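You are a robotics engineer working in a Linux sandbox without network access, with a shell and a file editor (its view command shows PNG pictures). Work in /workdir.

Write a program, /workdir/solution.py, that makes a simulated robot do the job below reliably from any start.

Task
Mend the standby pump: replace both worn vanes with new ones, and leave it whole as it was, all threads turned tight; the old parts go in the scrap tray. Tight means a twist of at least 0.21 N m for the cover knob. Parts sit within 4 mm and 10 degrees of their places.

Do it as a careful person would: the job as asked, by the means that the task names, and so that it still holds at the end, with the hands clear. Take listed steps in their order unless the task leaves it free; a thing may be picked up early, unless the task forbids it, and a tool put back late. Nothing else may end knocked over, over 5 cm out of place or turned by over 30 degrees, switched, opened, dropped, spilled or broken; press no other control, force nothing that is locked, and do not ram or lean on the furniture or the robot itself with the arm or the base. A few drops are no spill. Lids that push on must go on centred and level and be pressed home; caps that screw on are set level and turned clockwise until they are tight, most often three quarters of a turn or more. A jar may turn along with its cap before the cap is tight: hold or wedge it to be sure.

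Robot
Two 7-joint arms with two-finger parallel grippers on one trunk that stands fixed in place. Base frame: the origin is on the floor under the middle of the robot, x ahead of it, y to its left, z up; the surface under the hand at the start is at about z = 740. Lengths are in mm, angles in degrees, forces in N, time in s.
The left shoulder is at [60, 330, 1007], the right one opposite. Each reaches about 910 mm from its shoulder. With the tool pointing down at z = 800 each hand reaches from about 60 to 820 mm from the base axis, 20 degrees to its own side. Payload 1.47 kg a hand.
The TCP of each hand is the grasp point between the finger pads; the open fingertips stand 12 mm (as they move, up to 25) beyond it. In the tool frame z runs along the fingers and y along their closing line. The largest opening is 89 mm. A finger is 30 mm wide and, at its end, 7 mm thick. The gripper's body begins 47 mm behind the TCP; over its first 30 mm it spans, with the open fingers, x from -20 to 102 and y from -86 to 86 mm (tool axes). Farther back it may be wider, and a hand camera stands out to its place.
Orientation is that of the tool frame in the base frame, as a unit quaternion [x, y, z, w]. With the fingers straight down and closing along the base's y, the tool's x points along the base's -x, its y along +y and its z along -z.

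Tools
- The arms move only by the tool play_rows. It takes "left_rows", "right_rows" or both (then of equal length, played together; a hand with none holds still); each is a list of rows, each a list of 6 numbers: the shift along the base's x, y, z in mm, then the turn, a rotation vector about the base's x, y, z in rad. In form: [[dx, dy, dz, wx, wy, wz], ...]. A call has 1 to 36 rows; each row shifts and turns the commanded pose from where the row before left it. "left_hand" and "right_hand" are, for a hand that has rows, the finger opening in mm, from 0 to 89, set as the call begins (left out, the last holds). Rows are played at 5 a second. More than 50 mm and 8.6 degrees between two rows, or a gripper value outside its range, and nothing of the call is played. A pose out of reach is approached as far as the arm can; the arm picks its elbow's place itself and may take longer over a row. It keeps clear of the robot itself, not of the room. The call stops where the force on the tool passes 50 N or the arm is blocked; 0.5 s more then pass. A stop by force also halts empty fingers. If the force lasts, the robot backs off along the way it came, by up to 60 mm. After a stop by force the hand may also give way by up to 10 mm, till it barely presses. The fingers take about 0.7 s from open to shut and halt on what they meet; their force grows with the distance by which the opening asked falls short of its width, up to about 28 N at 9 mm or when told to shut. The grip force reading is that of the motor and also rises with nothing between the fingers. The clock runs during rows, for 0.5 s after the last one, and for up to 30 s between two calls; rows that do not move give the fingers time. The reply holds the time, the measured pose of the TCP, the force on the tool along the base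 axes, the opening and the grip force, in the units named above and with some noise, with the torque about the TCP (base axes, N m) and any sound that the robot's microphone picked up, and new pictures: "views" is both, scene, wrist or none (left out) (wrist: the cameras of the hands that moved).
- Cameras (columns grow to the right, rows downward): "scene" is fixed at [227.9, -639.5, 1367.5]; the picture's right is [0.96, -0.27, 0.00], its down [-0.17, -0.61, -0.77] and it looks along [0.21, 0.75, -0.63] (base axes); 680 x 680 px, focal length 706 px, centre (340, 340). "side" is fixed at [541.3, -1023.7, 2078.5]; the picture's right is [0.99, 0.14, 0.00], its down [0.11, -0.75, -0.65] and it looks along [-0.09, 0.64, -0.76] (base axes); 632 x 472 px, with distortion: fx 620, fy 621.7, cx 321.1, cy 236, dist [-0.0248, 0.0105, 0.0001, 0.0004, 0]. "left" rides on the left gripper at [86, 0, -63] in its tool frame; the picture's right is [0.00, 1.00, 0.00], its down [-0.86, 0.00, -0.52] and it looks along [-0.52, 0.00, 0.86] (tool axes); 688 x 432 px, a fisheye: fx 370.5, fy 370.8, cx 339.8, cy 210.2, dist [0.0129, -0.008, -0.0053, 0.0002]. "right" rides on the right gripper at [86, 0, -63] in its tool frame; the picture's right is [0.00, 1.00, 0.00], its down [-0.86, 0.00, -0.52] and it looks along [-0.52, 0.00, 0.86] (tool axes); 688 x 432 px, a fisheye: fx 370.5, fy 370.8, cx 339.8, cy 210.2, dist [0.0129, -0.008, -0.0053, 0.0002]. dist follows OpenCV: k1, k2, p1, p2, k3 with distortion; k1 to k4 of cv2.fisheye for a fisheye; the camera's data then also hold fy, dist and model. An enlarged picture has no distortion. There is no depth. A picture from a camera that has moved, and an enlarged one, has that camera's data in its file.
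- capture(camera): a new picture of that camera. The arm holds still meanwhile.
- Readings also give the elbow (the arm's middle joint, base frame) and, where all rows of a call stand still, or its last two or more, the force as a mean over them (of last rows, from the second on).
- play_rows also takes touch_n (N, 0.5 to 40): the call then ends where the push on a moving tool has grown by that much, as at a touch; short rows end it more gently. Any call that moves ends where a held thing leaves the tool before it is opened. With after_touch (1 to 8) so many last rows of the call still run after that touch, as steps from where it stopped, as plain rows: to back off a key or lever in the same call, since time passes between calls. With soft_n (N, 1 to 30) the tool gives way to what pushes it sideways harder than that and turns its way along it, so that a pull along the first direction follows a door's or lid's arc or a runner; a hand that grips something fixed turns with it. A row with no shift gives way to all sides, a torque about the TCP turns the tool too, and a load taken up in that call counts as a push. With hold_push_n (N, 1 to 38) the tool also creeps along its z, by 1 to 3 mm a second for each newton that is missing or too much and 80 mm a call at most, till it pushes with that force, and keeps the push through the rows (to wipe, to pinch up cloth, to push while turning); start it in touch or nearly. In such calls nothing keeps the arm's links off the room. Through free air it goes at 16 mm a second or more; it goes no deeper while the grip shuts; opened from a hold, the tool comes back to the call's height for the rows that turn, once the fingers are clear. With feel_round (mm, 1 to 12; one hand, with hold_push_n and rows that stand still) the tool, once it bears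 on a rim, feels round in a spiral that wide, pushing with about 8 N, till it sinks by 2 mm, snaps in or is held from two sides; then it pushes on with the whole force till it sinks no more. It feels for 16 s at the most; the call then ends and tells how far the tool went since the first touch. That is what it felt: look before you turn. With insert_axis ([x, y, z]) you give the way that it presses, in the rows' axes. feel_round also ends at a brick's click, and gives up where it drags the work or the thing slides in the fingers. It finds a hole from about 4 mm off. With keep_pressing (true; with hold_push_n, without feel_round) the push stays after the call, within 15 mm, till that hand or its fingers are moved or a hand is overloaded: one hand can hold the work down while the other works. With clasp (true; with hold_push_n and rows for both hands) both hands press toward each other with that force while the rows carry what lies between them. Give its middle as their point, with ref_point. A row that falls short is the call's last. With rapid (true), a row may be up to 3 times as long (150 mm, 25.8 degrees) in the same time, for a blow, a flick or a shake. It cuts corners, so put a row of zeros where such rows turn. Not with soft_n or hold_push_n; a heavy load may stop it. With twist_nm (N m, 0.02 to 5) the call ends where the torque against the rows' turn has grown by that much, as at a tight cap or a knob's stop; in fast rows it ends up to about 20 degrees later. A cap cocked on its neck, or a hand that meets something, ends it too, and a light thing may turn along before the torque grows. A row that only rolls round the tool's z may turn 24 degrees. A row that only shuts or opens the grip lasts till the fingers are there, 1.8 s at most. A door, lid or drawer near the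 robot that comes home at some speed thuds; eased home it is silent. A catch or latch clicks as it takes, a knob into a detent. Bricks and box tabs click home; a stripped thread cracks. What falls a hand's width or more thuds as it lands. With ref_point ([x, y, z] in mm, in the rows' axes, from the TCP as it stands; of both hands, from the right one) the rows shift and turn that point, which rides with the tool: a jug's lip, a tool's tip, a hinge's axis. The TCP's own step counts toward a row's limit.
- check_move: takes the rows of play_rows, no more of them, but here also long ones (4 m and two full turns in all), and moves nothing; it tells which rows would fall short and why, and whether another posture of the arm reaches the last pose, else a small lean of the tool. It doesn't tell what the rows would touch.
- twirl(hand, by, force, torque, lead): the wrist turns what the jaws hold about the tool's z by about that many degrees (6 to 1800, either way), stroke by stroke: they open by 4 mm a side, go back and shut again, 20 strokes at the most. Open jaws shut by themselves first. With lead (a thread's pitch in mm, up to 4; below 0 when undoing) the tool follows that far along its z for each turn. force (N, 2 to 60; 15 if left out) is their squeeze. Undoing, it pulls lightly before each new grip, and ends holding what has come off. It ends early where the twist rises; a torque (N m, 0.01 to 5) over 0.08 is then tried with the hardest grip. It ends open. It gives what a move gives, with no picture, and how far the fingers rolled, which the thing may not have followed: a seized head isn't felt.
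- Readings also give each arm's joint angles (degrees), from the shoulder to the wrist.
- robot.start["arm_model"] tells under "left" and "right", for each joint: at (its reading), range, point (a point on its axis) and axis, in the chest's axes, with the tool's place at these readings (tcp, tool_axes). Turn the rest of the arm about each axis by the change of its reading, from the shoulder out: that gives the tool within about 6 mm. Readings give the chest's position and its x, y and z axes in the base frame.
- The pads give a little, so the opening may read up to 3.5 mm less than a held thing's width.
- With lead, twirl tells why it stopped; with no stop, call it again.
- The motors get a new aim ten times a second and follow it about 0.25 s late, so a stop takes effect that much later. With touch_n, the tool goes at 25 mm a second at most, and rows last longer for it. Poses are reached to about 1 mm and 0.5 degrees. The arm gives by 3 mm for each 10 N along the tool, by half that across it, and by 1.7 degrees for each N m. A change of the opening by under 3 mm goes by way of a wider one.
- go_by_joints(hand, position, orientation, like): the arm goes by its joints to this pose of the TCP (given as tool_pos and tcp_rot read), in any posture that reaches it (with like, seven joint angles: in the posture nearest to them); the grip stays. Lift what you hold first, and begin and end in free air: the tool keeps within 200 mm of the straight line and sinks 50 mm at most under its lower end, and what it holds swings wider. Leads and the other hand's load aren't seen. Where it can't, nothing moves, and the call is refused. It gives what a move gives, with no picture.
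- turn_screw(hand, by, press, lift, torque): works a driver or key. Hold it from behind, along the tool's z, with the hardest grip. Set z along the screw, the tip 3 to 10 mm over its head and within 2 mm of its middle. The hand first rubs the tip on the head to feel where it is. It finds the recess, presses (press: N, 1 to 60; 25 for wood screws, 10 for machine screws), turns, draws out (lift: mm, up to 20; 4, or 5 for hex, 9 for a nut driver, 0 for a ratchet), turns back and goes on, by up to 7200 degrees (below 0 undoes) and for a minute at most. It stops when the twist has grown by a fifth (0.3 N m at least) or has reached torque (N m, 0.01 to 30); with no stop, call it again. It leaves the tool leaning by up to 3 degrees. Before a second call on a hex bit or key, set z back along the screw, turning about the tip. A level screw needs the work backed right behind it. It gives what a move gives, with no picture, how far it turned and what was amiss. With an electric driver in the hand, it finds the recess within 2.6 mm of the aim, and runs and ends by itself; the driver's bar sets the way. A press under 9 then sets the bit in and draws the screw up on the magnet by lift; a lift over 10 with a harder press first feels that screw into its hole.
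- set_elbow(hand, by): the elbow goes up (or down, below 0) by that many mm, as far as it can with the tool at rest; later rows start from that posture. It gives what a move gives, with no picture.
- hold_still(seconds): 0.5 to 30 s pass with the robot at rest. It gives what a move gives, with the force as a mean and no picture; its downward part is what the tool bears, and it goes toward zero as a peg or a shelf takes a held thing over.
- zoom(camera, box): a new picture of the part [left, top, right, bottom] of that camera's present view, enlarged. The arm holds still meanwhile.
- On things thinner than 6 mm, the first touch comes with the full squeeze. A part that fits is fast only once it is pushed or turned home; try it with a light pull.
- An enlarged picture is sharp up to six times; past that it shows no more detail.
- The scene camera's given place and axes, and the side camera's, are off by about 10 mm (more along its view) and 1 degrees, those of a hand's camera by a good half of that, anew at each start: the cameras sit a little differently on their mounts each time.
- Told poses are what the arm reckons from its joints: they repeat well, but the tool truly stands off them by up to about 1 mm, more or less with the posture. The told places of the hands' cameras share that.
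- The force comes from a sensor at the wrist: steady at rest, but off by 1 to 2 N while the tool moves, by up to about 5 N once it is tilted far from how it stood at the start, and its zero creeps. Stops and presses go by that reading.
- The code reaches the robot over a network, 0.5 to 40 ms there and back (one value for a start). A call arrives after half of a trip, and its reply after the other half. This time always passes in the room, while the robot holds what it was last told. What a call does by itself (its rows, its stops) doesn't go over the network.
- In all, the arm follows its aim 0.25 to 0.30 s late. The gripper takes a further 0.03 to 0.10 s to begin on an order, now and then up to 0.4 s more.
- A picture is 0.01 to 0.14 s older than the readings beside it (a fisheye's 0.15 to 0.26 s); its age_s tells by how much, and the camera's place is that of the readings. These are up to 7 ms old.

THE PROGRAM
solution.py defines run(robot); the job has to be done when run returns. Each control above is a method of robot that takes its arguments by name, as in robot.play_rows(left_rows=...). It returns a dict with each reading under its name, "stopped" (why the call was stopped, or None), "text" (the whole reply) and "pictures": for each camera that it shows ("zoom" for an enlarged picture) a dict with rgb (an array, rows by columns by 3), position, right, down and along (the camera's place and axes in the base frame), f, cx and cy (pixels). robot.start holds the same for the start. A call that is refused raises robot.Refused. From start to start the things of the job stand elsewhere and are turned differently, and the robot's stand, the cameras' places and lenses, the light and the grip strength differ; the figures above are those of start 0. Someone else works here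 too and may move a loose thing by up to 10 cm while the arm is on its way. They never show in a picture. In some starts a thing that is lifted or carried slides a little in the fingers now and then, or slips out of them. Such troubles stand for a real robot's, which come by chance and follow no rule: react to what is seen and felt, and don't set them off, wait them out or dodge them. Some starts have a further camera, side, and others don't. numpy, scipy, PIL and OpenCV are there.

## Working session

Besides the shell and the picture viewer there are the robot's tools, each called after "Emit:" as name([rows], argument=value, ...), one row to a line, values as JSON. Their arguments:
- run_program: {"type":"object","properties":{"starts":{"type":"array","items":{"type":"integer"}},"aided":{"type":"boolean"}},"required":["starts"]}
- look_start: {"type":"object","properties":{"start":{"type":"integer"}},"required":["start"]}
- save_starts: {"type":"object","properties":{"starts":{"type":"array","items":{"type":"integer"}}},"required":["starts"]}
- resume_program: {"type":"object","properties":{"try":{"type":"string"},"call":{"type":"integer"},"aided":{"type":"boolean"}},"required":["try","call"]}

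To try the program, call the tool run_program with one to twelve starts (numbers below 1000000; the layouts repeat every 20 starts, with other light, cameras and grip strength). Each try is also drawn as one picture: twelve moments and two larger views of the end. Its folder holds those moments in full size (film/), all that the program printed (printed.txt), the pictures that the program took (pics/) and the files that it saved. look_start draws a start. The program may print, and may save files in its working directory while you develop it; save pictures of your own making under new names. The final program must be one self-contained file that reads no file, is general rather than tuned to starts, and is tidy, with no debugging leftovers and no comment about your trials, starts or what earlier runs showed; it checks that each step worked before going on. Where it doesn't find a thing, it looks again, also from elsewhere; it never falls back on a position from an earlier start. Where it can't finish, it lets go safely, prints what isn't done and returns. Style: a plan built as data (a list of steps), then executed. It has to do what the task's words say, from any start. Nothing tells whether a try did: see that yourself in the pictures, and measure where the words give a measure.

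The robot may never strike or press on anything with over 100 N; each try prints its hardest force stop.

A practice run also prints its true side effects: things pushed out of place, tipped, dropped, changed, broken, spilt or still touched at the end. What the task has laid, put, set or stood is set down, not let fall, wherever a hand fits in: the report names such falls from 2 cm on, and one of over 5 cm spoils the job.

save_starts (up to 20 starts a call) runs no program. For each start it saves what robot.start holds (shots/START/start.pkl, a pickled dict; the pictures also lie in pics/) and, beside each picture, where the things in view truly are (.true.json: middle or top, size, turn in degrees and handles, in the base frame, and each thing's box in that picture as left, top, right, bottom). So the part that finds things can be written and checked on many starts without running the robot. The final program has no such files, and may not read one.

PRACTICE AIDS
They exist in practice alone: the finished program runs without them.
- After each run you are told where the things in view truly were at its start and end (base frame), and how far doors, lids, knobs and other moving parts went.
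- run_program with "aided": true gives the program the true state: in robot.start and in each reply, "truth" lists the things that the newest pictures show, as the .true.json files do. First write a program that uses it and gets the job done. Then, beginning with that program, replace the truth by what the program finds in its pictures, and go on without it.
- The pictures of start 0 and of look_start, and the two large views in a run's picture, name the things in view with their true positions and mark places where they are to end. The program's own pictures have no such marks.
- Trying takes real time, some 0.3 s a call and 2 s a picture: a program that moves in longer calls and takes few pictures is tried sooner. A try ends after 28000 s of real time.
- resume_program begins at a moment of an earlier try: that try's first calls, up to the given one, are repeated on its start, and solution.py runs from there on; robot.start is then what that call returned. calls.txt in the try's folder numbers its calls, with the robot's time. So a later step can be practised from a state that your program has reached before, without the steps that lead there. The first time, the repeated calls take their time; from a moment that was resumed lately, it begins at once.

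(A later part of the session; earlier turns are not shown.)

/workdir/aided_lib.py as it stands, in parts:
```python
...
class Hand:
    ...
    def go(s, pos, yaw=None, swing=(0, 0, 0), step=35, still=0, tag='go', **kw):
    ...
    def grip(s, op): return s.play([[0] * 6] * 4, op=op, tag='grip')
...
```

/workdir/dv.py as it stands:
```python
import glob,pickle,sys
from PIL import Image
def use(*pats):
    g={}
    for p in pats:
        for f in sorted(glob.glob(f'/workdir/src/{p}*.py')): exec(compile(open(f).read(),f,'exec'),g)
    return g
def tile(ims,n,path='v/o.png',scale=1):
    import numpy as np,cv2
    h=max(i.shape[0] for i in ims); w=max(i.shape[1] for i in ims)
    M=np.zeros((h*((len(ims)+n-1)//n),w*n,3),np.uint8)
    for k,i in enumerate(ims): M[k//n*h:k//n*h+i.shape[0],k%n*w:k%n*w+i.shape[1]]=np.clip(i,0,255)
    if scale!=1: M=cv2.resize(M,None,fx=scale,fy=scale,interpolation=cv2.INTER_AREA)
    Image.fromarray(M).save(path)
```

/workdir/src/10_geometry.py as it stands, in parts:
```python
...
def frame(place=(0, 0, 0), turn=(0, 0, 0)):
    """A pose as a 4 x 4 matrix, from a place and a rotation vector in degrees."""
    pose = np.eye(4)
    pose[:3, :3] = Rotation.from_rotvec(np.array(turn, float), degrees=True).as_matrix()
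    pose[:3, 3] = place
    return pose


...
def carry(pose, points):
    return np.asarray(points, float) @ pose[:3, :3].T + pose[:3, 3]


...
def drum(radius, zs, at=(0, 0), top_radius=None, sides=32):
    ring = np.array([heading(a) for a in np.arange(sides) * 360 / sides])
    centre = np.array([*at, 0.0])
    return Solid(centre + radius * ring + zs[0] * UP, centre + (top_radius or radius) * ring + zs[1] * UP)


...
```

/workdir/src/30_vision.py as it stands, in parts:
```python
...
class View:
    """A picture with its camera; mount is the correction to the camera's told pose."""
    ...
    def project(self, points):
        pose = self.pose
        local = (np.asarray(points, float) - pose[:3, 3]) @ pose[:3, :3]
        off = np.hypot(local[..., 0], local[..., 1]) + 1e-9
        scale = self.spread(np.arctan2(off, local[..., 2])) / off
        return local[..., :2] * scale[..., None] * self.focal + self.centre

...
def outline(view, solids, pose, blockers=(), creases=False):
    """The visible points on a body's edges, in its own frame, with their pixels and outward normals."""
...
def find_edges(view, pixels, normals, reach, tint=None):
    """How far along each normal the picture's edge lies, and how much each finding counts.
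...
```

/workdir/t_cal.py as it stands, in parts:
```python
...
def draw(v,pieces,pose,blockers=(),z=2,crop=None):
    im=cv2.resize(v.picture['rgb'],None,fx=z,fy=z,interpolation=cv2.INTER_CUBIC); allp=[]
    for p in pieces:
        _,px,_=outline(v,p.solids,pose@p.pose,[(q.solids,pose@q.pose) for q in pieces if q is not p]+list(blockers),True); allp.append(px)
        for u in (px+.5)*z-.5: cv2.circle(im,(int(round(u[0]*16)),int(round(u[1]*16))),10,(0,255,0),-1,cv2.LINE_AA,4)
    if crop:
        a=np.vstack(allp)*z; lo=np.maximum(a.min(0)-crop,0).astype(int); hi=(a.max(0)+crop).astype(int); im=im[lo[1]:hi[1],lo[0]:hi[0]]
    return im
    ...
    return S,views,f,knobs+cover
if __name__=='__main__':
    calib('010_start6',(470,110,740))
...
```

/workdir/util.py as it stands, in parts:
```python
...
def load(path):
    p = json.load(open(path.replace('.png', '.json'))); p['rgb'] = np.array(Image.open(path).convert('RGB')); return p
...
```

View /workdir/v/o.png

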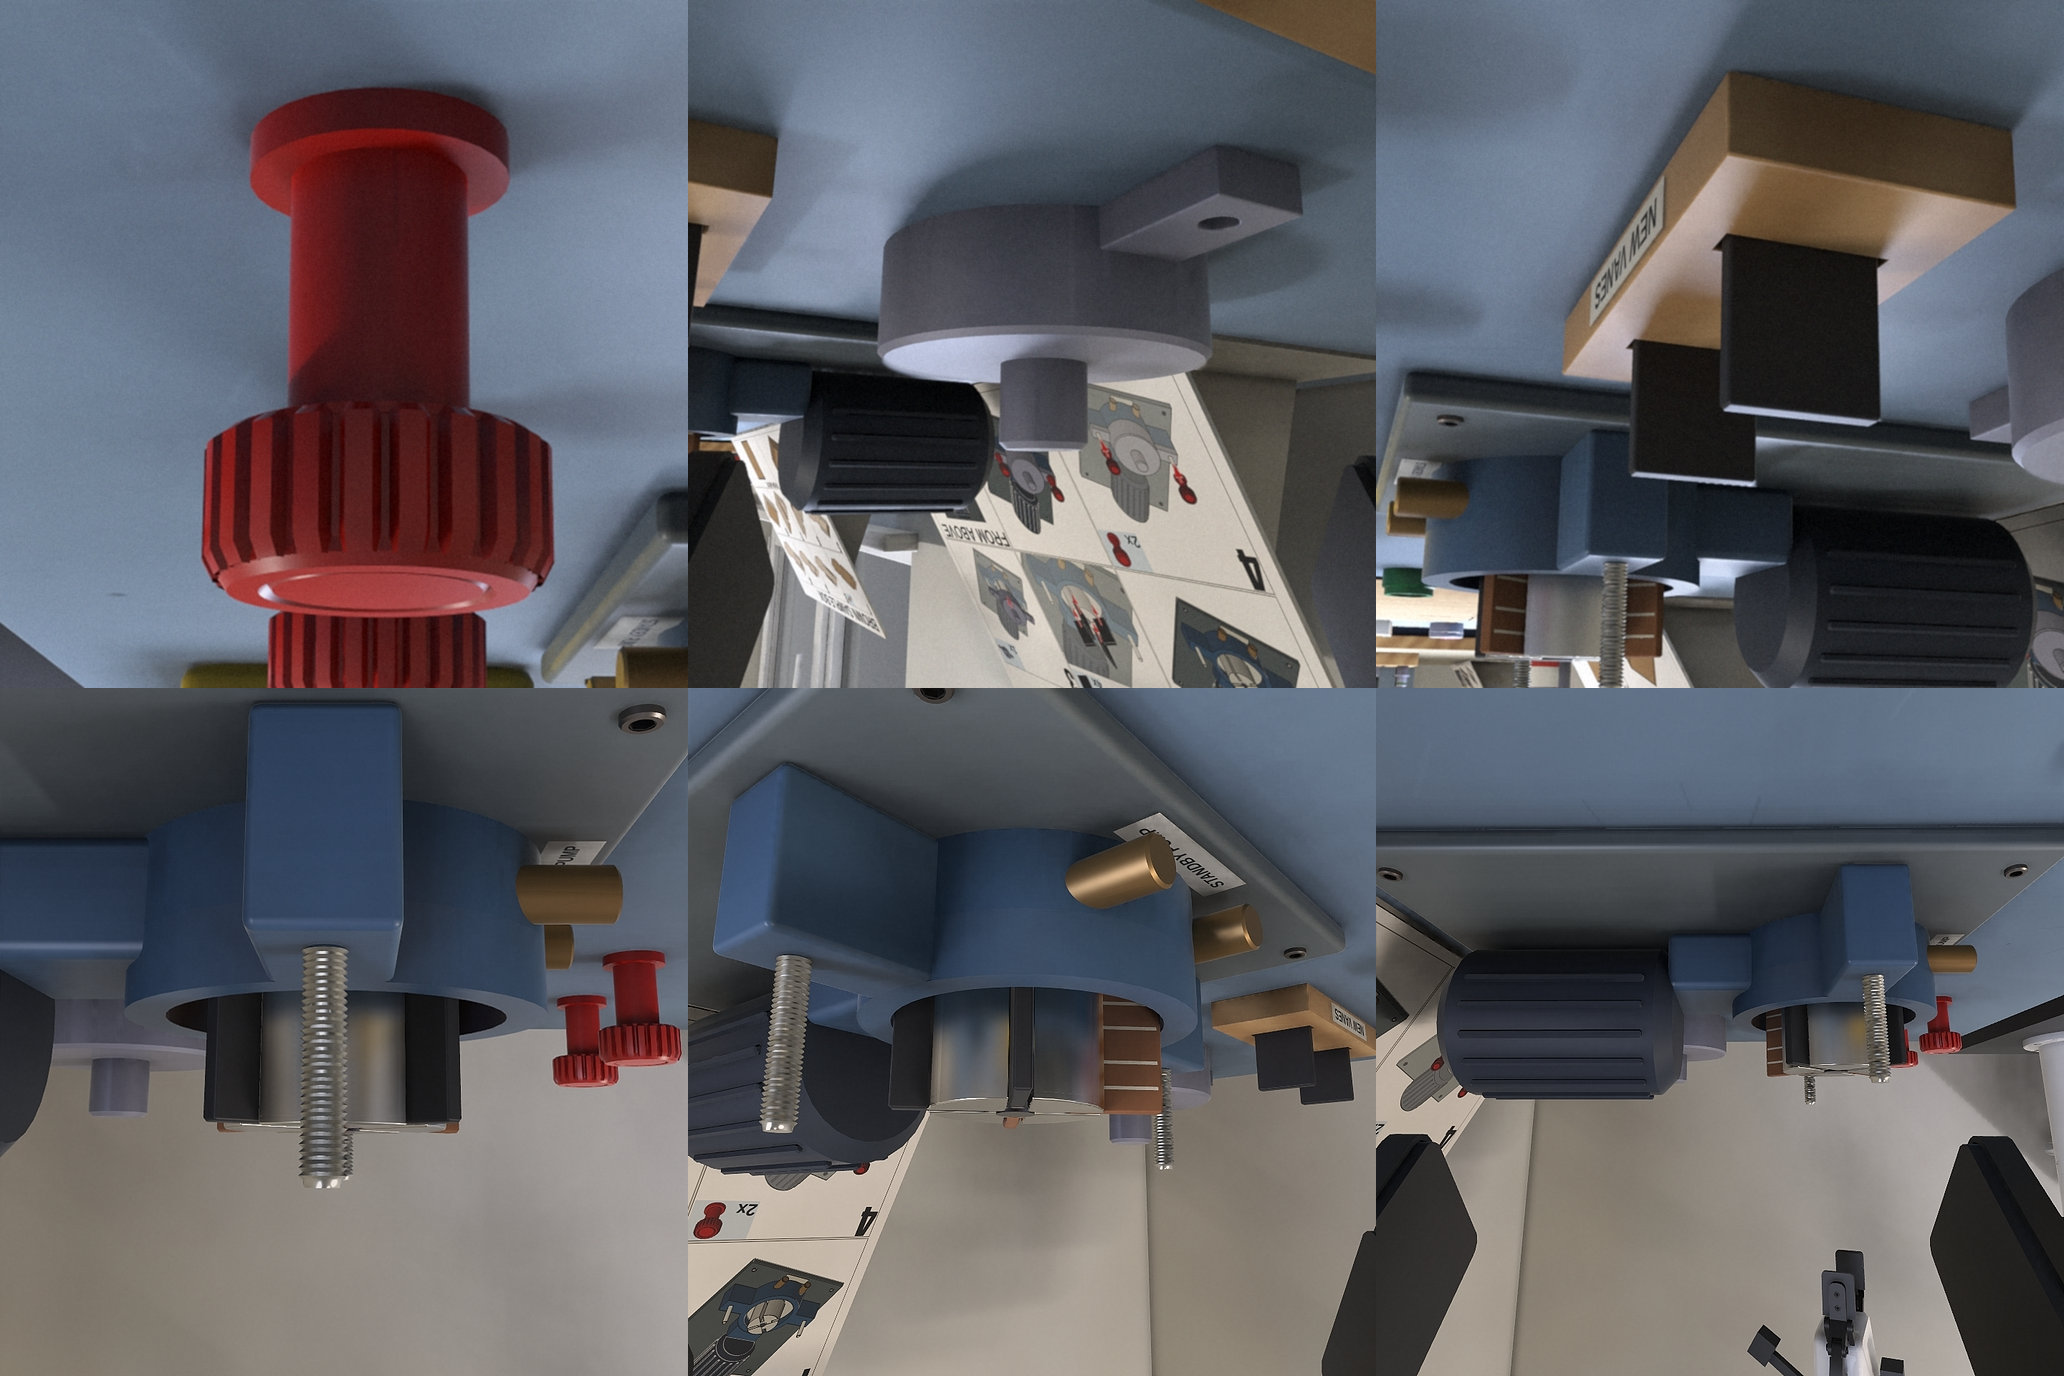

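```bash
cd /workdir; cat > t_dims.py <<'E'
from dv import *
g=use('00','10','20','30'); globals().update(g)
from t_cal import draw
np.set_printoptions(precision=2,suppress=True,linewidth=160)
def match(s0,s1,pts):
    # move points of solids s0 to the same relative place on s1
    allp=np.vstack([s.points for s in s0]); idx=[np.argmin(np.linalg.norm(allp-p,axis=1)) for p in pts]
    return np.array(idx)
def points_like(s0,s1):
    out=[]
    for a,b in zip(s0,s1):
        se=lambda s:(np.vstack([s.low,s.high,s.low]),np.vstack([np.roll(s.low,-1,0),np.roll(s.high,-1,0),s.high]))
        st,en=se(a); counts=np.ceil(np.linalg.norm(en-st,axis=1)/2.0).astype(int); edge=np.repeat(np.arange(len(counts)),counts)
        al=np.concatenate([(np.arange(n)+.5)/n for n in counts])[:,None]; st,en=se(b); out.append(st[edge]+al*(en-st)[edge])
    return np.vstack(out)
def adjust(build,x,sig,reaches):
    """build(x) -> list of (view, mount, solids, pose, tint, creases, blockers)"""
    x0=x.copy()
    for reach in reaches:
        B=build(x); found=[]
        for v,m,so,po,tint,cr,bl in B:
            v.mount=m; pts,px,no=outline(v,so,po,bl,cr)
            if not len(pts): found.append(None); continue
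            r=reach*max(1,v.focal[0]/370/1.5)
            off,w=find_edges(v,px,no,r,tint); found.append((match(so,so,pts),px+off[:,None]*no,no,w,r/reach))
        def res(x):
            out=[]
            for (v,m,so,po,*_),b0,f in zip(build(x),B,found):
                if f is None: continue
                v.mount=m; out.append(np.sum((v.project(carry(po,points_like(b0[2],so)[f[0]]))-f[1])*f[2],1)/f[4])
            return np.concatenate(out)
        tr=np.concatenate([f[3] for f in found if f is not None])
        r=res(x); J=np.array([res(x+1e-2*sig*e)-r for e in np.eye(len(x))]).T/1e-2
        d=np.zeros(len(x))
        for _ in range(6):
            rr=r+J@d; w=tr/(1+(rr/(.25*reach))**2)**2
            d=np.linalg.solve(J.T@(J*w[:,None])+np.eye(len(x)),-J.T@(w*r)-(x-x0)/sig)
        x=x+d*sig
    print('rms',np.sqrt(np.sum(w*rr**2)/w.sum()),'inl',np.mean(w))
    return x
def knob(d): return [drum(d[0],(0,d[1]),sides=24),drum(d[2],(2,33),sides=24),drum(d[3],(d[4],d[5]),sides=24),drum(d[3],(d[5],44),top_radius=d[6],sides=24)]
def cover(d): return [drum(d[0],(0,d[1]),sides=48),drum(d[0],(d[1],d[2]),top_radius=d[3],sides=48),drum(d[4],(30,62),sides=24),box((-d[5],d[5]),(-d[6],d[6]),(0,d[7]))]
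if __name__=='__main__':
    Z={s['tag']:s for s in pickle.load(open('runs/012_start0/shots.pkl','rb'))}
    vk,vc=View(Z['knobz']),View(Z['coverz'])
    S1=[View(s) for s in pickle.load(open('runs/010_start1/shots.pkl','rb'))[:7]]
    S6=[View(s) for s in pickle.load(open('runs/010_start6/shots.pkl','rb'))[:7]]
    def build(x):
        K,C=knob(x[:7]),cover(x[7:15]); out=[]
        for V,P,y in ((S1,(420,10,740),x[15:24]),(S6,(470,110,740),x[24:33])):
            m=frame(y[:3],y[3:6]); pp=frame(P+y[6:9])
            for v in V:
                ks=[(K,pp@frame((0,s,62))) for s in (82,-82)]; c=(C,pp@frame((0,0,50)))
                out+=[(v,m,*k,redness,False,[c]) for k in ks]+[(v,m,*c,None,False,ks)]
        out.append((vk,np.eye(4),K,frame((300,260,740)+x[33:36],x[39:42]),redness,False,[]))
        out.append((vc,np.eye(4),C,frame((531,240,740)+x[36:39],x[42:45]),None,True,[]))
        return out
    x=np.r_[12.5,3,8.3,15.7,29,41.5,13.5, 53,32,34,51,14,12.5,96,12, -3.3,.5,-1.2,.2,.46,-.15,.7,.5,0, -1,6.7,.75,.06,-.3,-.37,.4,-.1,0, np.zeros(12)].astype(float)
    sig=np.r_[np.ones(15)*2,[5,5,5,1,1,1,1,1,1]*2,np.ones(6)*6,np.ones(6)*.7]
    x=adjust(build,x,sig,(10,8,6,5,4,3,3,2,2,2))
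    print(x[:7],x[7:15],x[15:24],x[24:33],x[33:],sep='\n')
    B=build(x); ims=[]
    for v,m,so,po,*_ in (B[-2],B[-1]): v.mount=m; ims.append(draw(v,[Piece(so)],po,z=1.4))
    tile(ims,2)
E
time python3 t_dims.py
```

```text
rms 0.2851547038334106 inl 0.3660854086523865
[11.89  3.   12.56 15.98 31.16 40.19 14.73]
[52.89 32.98 34.82 51.42 13.81 12.89 96.12 12.03]
[-3.28  1.09 -1.35  0.29  0.42 -0.06  0.63  0.5  -1.5 ]
[-0.89  6.41  0.71 -0.06 -0.36 -0.29  0.39 -0.15 -0.78]
[ 3.02 -8.1  -1.7   7.99 -5.62 -1.32  0.07 -0.21  0.01 -0.16 -0.54  1.1 ]
real	0m38.125s
user	0m38.946s
sys	0m0.372s
```

View /workdir/v/o.png

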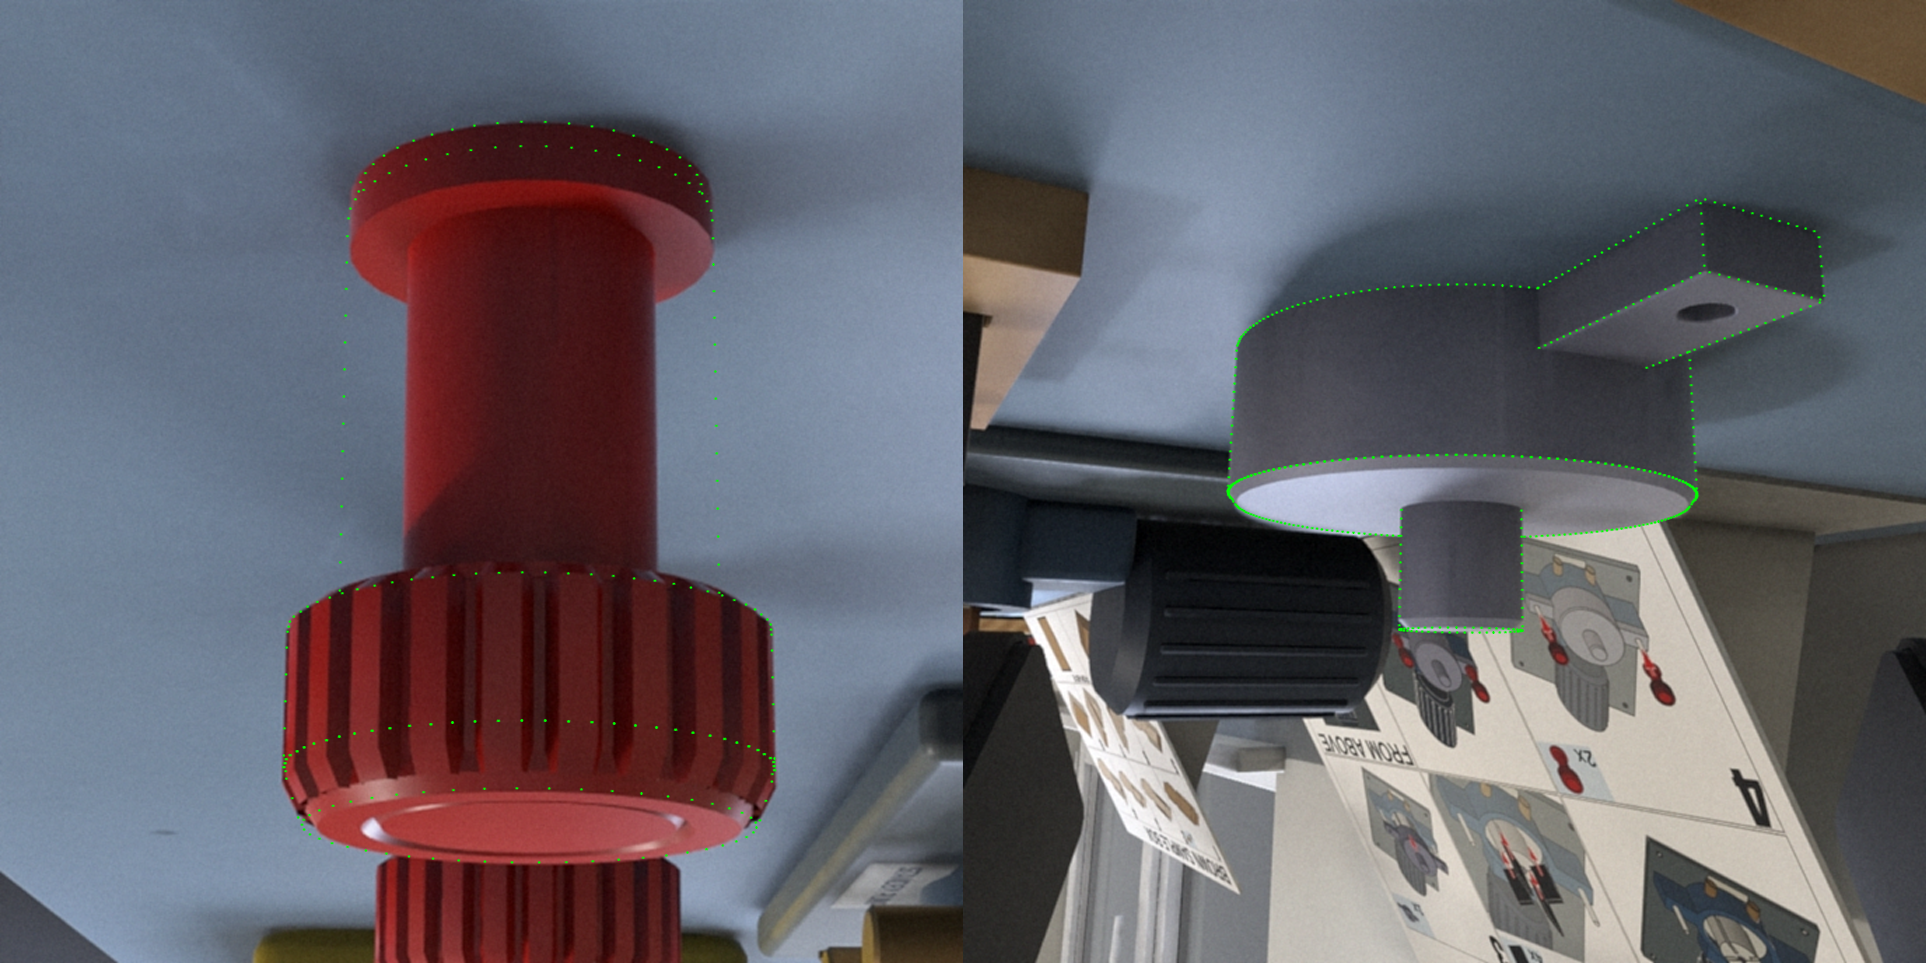

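```bash
cd /workdir
cat aided_lib.py > solution.py; cat >> solution.py <<'E'

def run(robot):
    sh = {'st': robot.start}; L = Hand(robot, 'left', sh); Rr = Hand(robot, 'right', sh)
    shots = []
    def snap(tag, cam='left', box=None):
        r = robot.capture(camera=cam) if box is None else robot.zoom(camera=cam, box=box)
        p = dict(list(r['pictures'].values())[0]); p.update(tag=tag, cam=cam, st={k: v for k, v in sh['st'].items() if k not in ('pictures', 'truth', 'text')})
        shots.append(p); return p
    try:
        print(robot.start['arm_model']['left']); print(robot.start['arm_model']['right'])
        r = robot.check_move(left_rows=[[0, 0, -100, 0, 0, 0], [0, 0, 0, 0, 0, 3]]); print({k: v for k, v in r.items() if k != 'truth'})
        r = robot.check_move(left_rows=[[0, 0, -100, 0, 0, 0], [0, 0, 0, 0, 0, -2], [900, 0, 0, 0, 0, 0]]); print({k: v for k, v in r.items() if k != 'truth'})
        L.go([430, 100, 1000], 0)
        Rr.go([430, -230, 1000], -270); Rr.go([430, -200, 1090], -270, (0, -59, 0), still=2)
        for op in (89, 50, 32, 18, 0):
            L.grip(op); L.grip(op); snap(f'own{op}')
        L.go([430, 100, 1000], 90, still=2)
        for op in (89, 50, 32, 18, 0):
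            L.grip(op); L.grip(op); snap(f'front{op}', 'right', [190, 0, 490, 300])
        L.go([430, 100, 1000], 0, still=2, op=32); snap('side', 'right', [140, 0, 540, 400]); snap('sidew', 'right')
    finally: pickle.dump(shots, open('shots.pkl', 'wb'))
E
python3 - <<'E'
import json,glob,numpy as np
for s in range(20):
    T={}
    for f in glob.glob(f'/workdir/shots/{s}/**/*.true.json',recursive=True):
        j=json.load(open(f)); j=j if isinstance(j,list) else j.get('things',j)
        for t in j:
            if 'centre' in t or 'middle' in t: T[t['name']+str(t.get('centre',t.get('middle')))]=t
    c=lambda t:np.array(t.get('centre',t.get('middle')))
    P=[c(t) for t in T.values() if t['name']=='pump cover'][0]
    print(s,P[:2],'; '.join(f"{t['name']} {(c(t)-P)[:2].astype(int)} {int(t['yaw'])}"+(f" {t['size']}" if t['name'] not in('scrap tray','tin','loupe','leaflet') else '') for t in T.values() if t['name'] not in('pump cover','cover knob','carbon vane','tin','loupe')))
E
```

```text
0 [420.  10.] scrap tray [-124 -198] -91; leaflet [314 -45] -90
1 [420.  10.] scrap tray [ -32 -246] -85
2 [420.  10.] scrap tray [  49 -263] -88
3 [420.  10.] scrap tray [ 102 -223] -72
4 [420.  10.] scrap tray [  34 -214] -90
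5 [420.  10.] scrap tray [  58 -227] -121; leaflet [338 -48] -90
6 [470. 110.] scrap tray [ -91 -242] -106; leaflet [325  41] -83
7 [420. -40.] scrap tray [ 107 -265] -118; leaflet [340  12] -88
8 [420.  10.] scrap tray [  12 -207] -107
9 [420.  10.] scrap tray [  99 -268] -127
10 [420.  10.] scrap tray [  40 -271] -111; leaflet [335  34] -86
11 [420. 110.] scrap tray [  16 -196] 6; leaflet [338  82] -88
12 [470. 110.] scrap tray [ -35 -181] 2
13 [420.  10.] scrap tray [ -92 -225] -89; leaflet [318  98] -83
14 [420. -90.] scrap tray [ 116 -234] -123; leaflet [327  -5] -92
15 [420.  10.] scrap tray [ -87 -226] -71
16 [420.  60.] scrap tray [  56 -267] -110; leaflet [323 -18] -93
17 [420.  10.] scrap tray [  21 -222] -48
18 [420.  10.] scrap tray [  54 -285] -84
19 [420. -90.] scrap tray [  -6 -277] -64
```

Emit:
run_program(starts=[0])

```text
start 0: the program ran to its end; ended at 46 s after 39 calls; force stops 0; side effects: none; picture: runs/013_start0/film.png
truly, at the start (base frame, mm): pump cover middle [420.0, 10.0, 821.0], turned -90.0 degrees; carbon vane middle [410.0, 260.0, 762.0], turned 0.0 degrees; carbon vane middle [410.0, 200.0, 762.0], turned 0.0 degrees; cover knob middle [420.0, 92.0, 824.0], turned -90.0 degrees; cover knob middle [420.0, -72.0, 824.0], turned -90.0 degrees; scrap tray top [296.0, -188.0, 744.0], turned -91.0 degrees; scrap tray middle [296.0, -188.0, 752.0], turned -91.0 degrees; leaflet middle [734.0, -35.0, 873.0], turned -90.0 degrees; loupe middle [390.0, -425.0, 749.0], turned -90.0 degrees; tin middle [300.0, -420.0, 749.0], turned -115.0 degrees
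truly, at the end (base frame, mm): pump cover middle [420.0, 10.0, 821.0], turned -90.0 degrees; carbon vane middle [410.0, 260.0, 762.0], turned 0.0 degrees; carbon vane middle [410.0, 200.0, 762.0], turned 0.0 degrees; cover knob middle [420.0, 92.0, 824.0], turned -90.0 degrees; cover knob middle [420.0, -72.0, 824.0], turned -90.0 degrees; scrap tray top [296.0, -188.0, 744.0], turned -91.0 degrees; scrap tray middle [296.0, -188.0, 752.0], turned -91.0 degrees; leaflet middle [734.0, -35.0, 873.0], turned -90.0 degrees; tin middle [480.0, -415.0, 749.0], turned -81.0 degrees; loupe middle [390.0, -425.0, 749.0], turned -90.0 degrees; tin middle [300.0, -420.0, 749.0], turned -115.0 degrees
 at its end (1 is at the shoulder); short by 2.0 mm and 35.0 degrees; no clear posture reaches the last pose from here)', 'pictures': {}}
go       t 1.2 l [ 430.4   99.6 1000.6] yaw 0.1 [ 0.1 -0. ] F [0.2, 0.0, 0.5] op 88.8 j7 -146.8 
go       t 8.3 r [ 430.9 -228.3 1000. ] yaw -270.2 [0.2 0. ] F [-0.1, 0.0, -0.1] op 88.8 j7 103.4 
go       t 10.8 r [ 430.2 -201.1 1089.9] yaw -270.3 [ -0.1 -58.7] F [0.9, -0.4, -0.2] op 88.8 j7 68.3 
grip     t 12.2 l [429.9  99.7 999.9] yaw 0.1 [0. 0.] F [0.7, -0.3, -0.2] op 88.8 j7 -146.9 
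grip     t 13.5 l [429.9  99.7 999.9] yaw 0.1 [0. 0.] F [0.7, -0.1, -0.1] op 88.8 j7 -146.9 
grip     t 15.2 l [429.9  99.7 999.9] yaw 0.1 [0. 0.] F [0.8, -0.2, -0.2] op 49.9 j7 -146.9 
grip     t 16.5 l [429.9  99.7 999.9] yaw 0.1 [0. 0.] F [0.8, -0.1, -0.3] op 49.9 j7 -146.9 
grip     t 18.0 l [429.9  99.7 999.9] yaw 0.1 [0. 0.] F [0.8, 0.0, -0.3] op 32.0 j7 -146.9 
grip     t 19.4 l [429.9  99.7 999.9] yaw 0.1 [0. 0.] F [0.8, 0.0, -0.3] op 32.0 j7 -146.9 
grip     t 20.9 l [429.9  99.7 999.9] yaw 0.1 [0. 0.] F [0.9, 0.1, 0.0] op 17.9 j7 -146.9 
grip     t 22.2 l [429.9  99.7 999.9] yaw 0.1 [0. 0.] F [0.9, 0.0, -0.1] op 17.9 j7 -146.9 
grip     t 23.7 l [429.9  99.7 999.9] yaw 0.1 [0. 0.] F [0.9, 0.0, -0.3] op 0.0 j7 -146.9 
grip     t 25.1 l [429.9  99.7 999.9] yaw 0.1 [0. 0.] F [0.8, -0.1, -0.2] op 0.0 j7 -146.9 
go       t 28.2 l [ 429.8   99.4 1000.1] yaw 89.8 [0. 0.] F [0.4, -0.1, -0.3] op 0.0 j7 -57.9 
grip     t 30.1 l [ 429.8   99.4 1000.1] yaw 89.8 [0. 0.] F [0.4, -0.2, 0.1] op 88.8 j7 -57.9 
grip     t 31.4 l [ 429.8   99.4 1000.1] yaw 89.8 [0. 0.] F [0.4, -0.2, 0.2] op 88.8 j7 -57.9 
grip     t 33.1 l [ 429.8   99.4 1000.1] yaw 89.8 [0. 0.] F [0.2, -0.3, 0.1] op 49.6 j7 -57.9 
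grip     t 34.5 l [ 429.8   99.4 1000.1] yaw 89.8 [0. 0.] F [0.2, -0.3, 0.0] op 49.6 j7 -57.9 
grip     t 36.0 l [ 429.8   99.4 1000.1] yaw 89.8 [0. 0.] F [0.3, -0.2, -0.2] op 31.7 j7 -57.9 
grip     t 37.3 l [ 429.8   99.4 1000.1] yaw 89.8 [0. 0.] F [0.3, -0.2, -0.2] op 31.7 j7 -57.9 
grip     t 38.8 l [ 429.8   99.4 1000.1] yaw 89.8 [0. 0.] F [0.3, -0.1, -0.2] op 17.6 j7 -57.9 
grip     t 40.1 l [ 429.8   99.4 1000.1] yaw 89.8 [0. 0.] F [0.3, -0.2, -0.1] op 17.6 j7 -57.9 
grip     t 41.7 l [ 429.8   99.4 1000.1] yaw 89.8 [0. 0.] F [0.2, -0.2, -0.1] op 0.0 j7 -57.9 
grip     t 43.0 l [ 429.8   99.4 1000.1] yaw 89.8 [0. 0.] F [0.2, 0.0, 0.0] op 0.0 j7 -57.9 
go       t 46.1 l [ 429.8  100.3 1000. ] yaw 0.0 [0. 0.] F [1.0, 0.0, 0.2] op 32.0 j7 -147.3
```

```bash
cd /workdir; head -4 runs/013_start0/printed.txt | cut -c1-1800; python3 - <<'E'
from dv import *
import numpy as np,cv2
from util import project
from scipy.spatial.transform import Rotation as R
S=pickle.load(open('runs/013_start0/shots.pkl','rb'))
ims=[]
for s in S:
    if s['tag'] in('front89','front50','front32','front18','front0','side'):
        st=s['st']; rot=R.from_quat(st['left_tcp_rot']); p=np.array(st['left_tool_pos'])
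        im=s['rgb'].copy()
        a=np.arange(-140,141,20); b=np.arange(-200,41,20)
        for u in a:
            for w in b:
                X=p+rot.apply([u,0,w] if s['tag']=='side' else [0,u,w]); q=project(s,X)
                cv2.circle(im,(int(q[0]),int(q[1])),3 if u==0 or w==0 else 2,(255,255,0) if u==0 or w==0 else (0,255,0),-1)
        ims.append(im[::-1,::-1])
tile(ims,3)
E
```

```text
{'at': [39.07, -16.87, -14.48, 118.44, -4.27, 77.94, -153.89], 'range': [[-175.0, 175.0], [-116.0, 118.0], [-175.0, 175.0], [-3.0, 181.0], [-175.0, 175.0], [-95.0, 178.0], [-175.0, 175.0]], 'point': [[60.0, 330.0, 0.0], [60.0, 330.0, 0.0], [-6.0, 383.6, 280.4], [40.0, 363.1, 295.1], [357.9, 214.0, 299.3], [357.9, 214.0, 299.3], [426.2, 180.6, 202.3]], 'axis': [[0.0, 0.0, -1.0], [0.6303, 0.7764, 0.0], [0.2253, -0.1829, -0.957], [0.4244, 0.9026, -0.0726], [-0.8785, 0.4299, 0.2086], [0.4396, 0.8982, 0.0003], [-0.0004, -0.0001, 1.0]], 'slides': [False, False, False, False, False, False, False], 'tcp': [426.3, 180.6, 52.5], 'tool_axes': [[-1.0, -0.0006, -0.0004], [-0.0006, 1.0, 0.0001], [0.0004, 0.0001, -1.0]]}
{'at': [57.59, -26.15, -20.22, 118.46, -8.79, 86.32, -140.17], 'range': [[-175.0, 175.0], [-116.0, 118.0], [-175.0, 175.0], [-3.0, 181.0], [-175.0, 175.0], [-95.0, 178.0], [-175.0, 175.0]], 'point': [[60.0, -330.0, 0.0], [60.0, -330.0, 0.0], [-9.2, -439.0, 263.0], [29.8, -411.4, 284.7], [303.5, -198.2, 339.2], [303.5, -198.2, 339.2], [361.8, -149.5, 242.1]], 'axis': [[0.0, 0.0, 1.0], [-0.8443, 0.5359, 0.0], [-0.2362, -0.3721, 0.8977], [-0.626, 0.7648, 0.1523], [0.7659, 0.6397, -0.0642], [-0.6411, 0.7675, -0.0001], [0.0, -0.0002, -1.0]], 'slides': [False, False, False, False, False, False, False], 'tcp': [361.8, -149.5, 92.3], 'tool_axes': [[-1.0, -0.0007, 0.0], [-0.0007, 1.0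, -0.0002], [0.0, -0.0002, -1.0]]}
{'stopped': None, 'text': 'every row is in reach', 'every row is in reach': '', 'pictures': {}}
{'stopped': None, 'text': 'left hand would fall short: row 2, 3 (row 2: joint 2, 7 at its end (1 is at the shoulder); short by 2.0 mm and 35.0 degrees; no clear posture reaches the last pose from here)', 'left hand would fall short': 'row 2, 3 (row 2: joint 2, 7 at its end (1 is at the shoulder); short by 2.0 mm and 35.0 degrees; no clear posture reaches the last pose from here)', 'pictures': {}}
```

View /workdir/v/o.png

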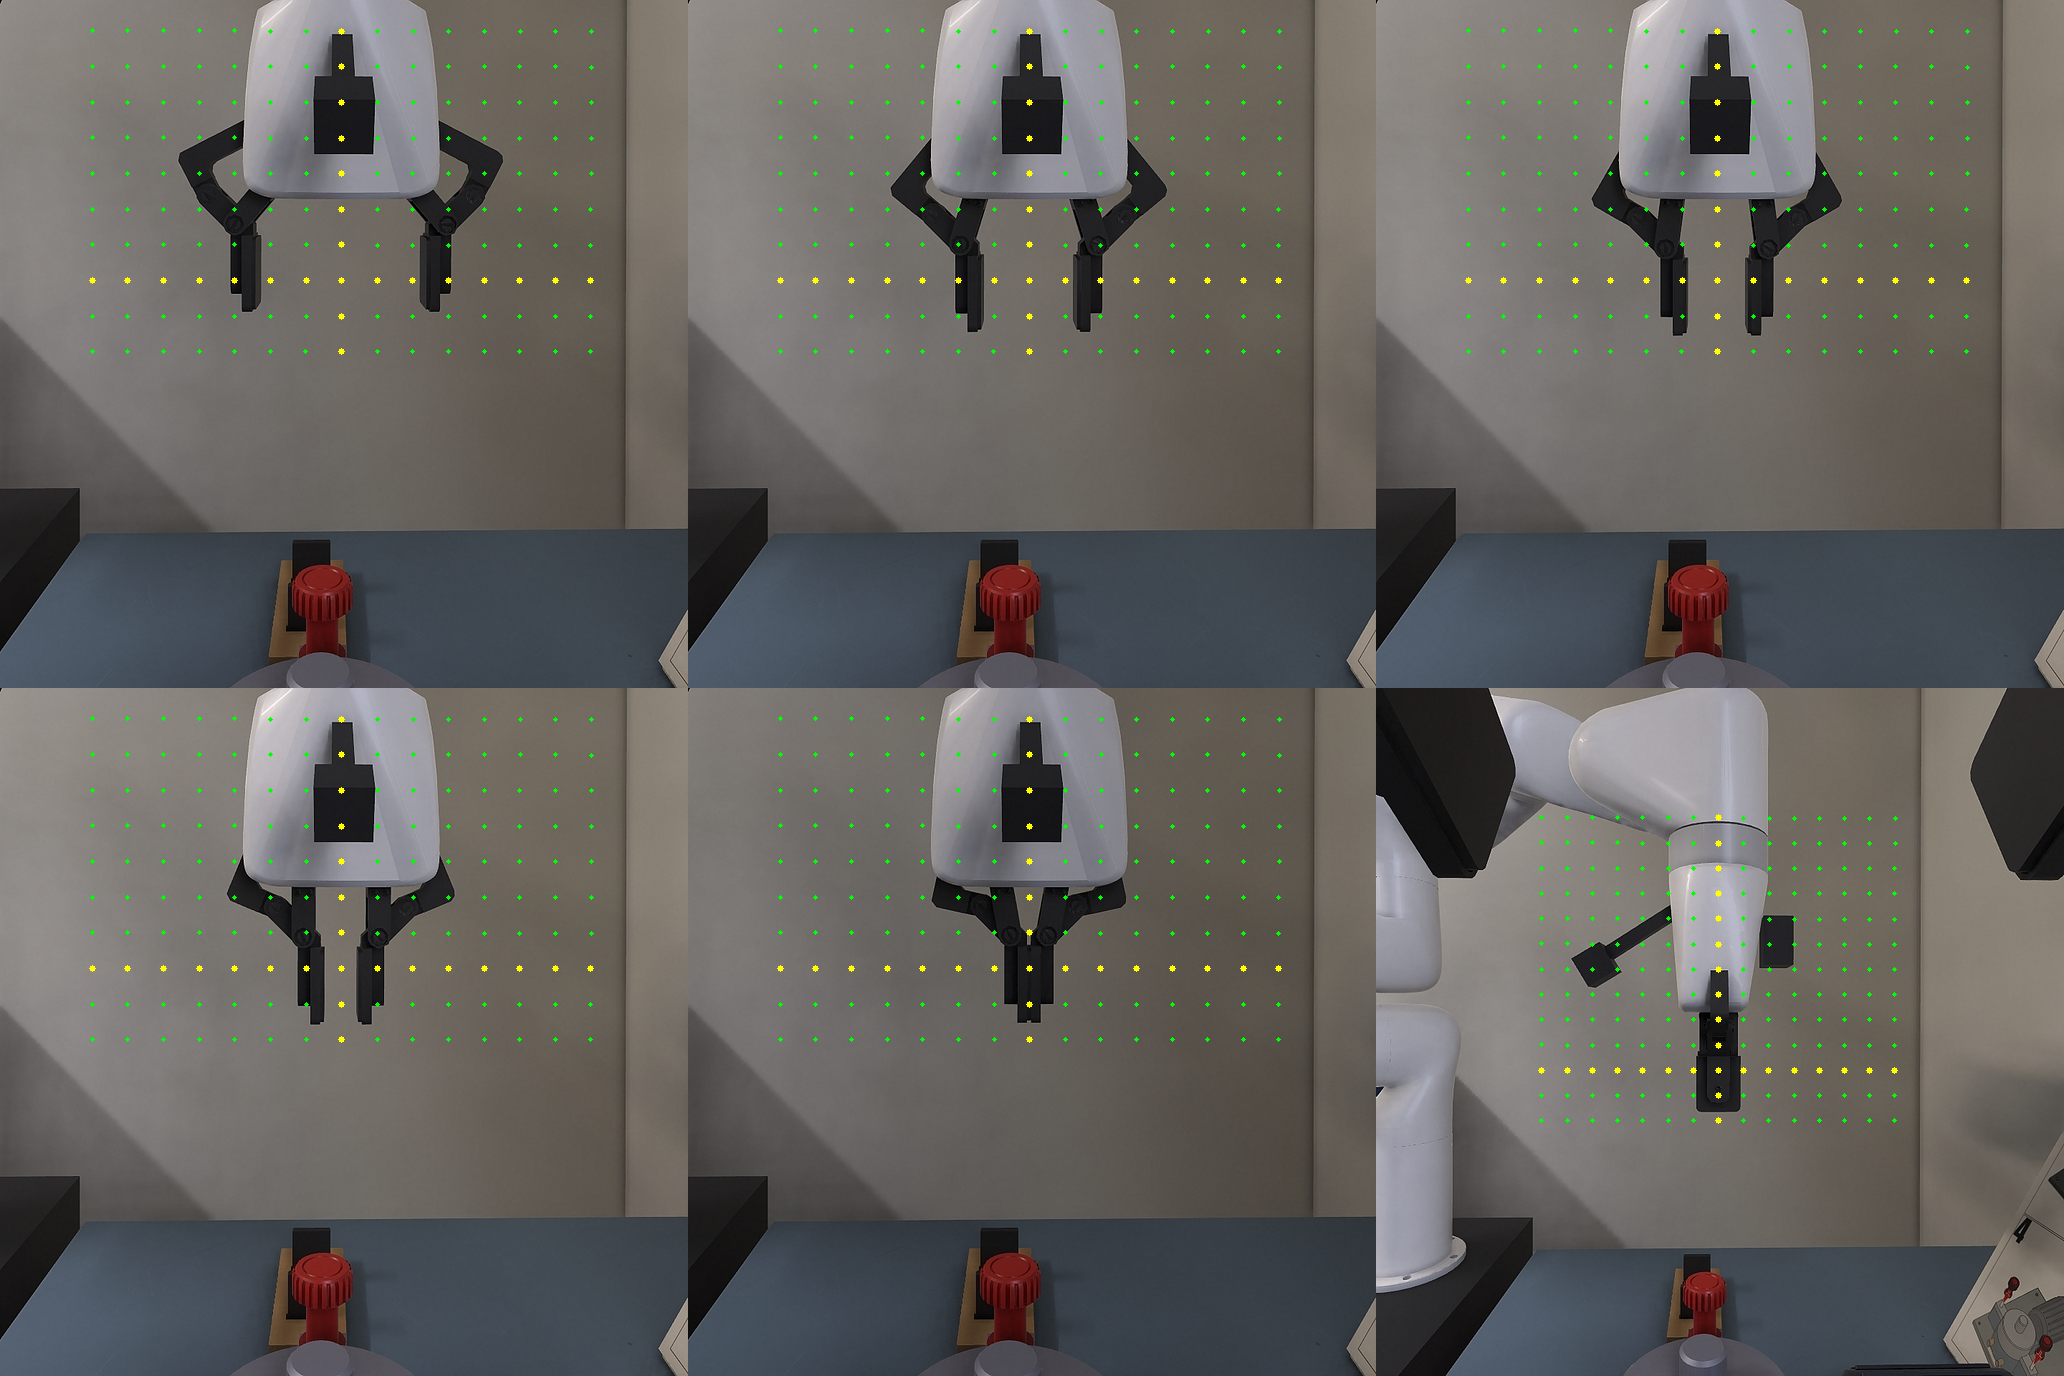

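```bash
cd /workdir
python3 - <<'E'
from dv import *
S=pickle.load(open('runs/010_start1/shots.pkl','rb'))
g=lambda t:[s for s in S if s['tag']==t][0]['rgb']
import numpy as np
gam=lambda im:(255*(im/255.)**.6).astype(np.uint8)
tile([gam(g(t)) for t in('rotorz180','rotorz90','new0_offz','new0_overz','holder0','new0_in')],3)
E
```

```text
(no output)
```

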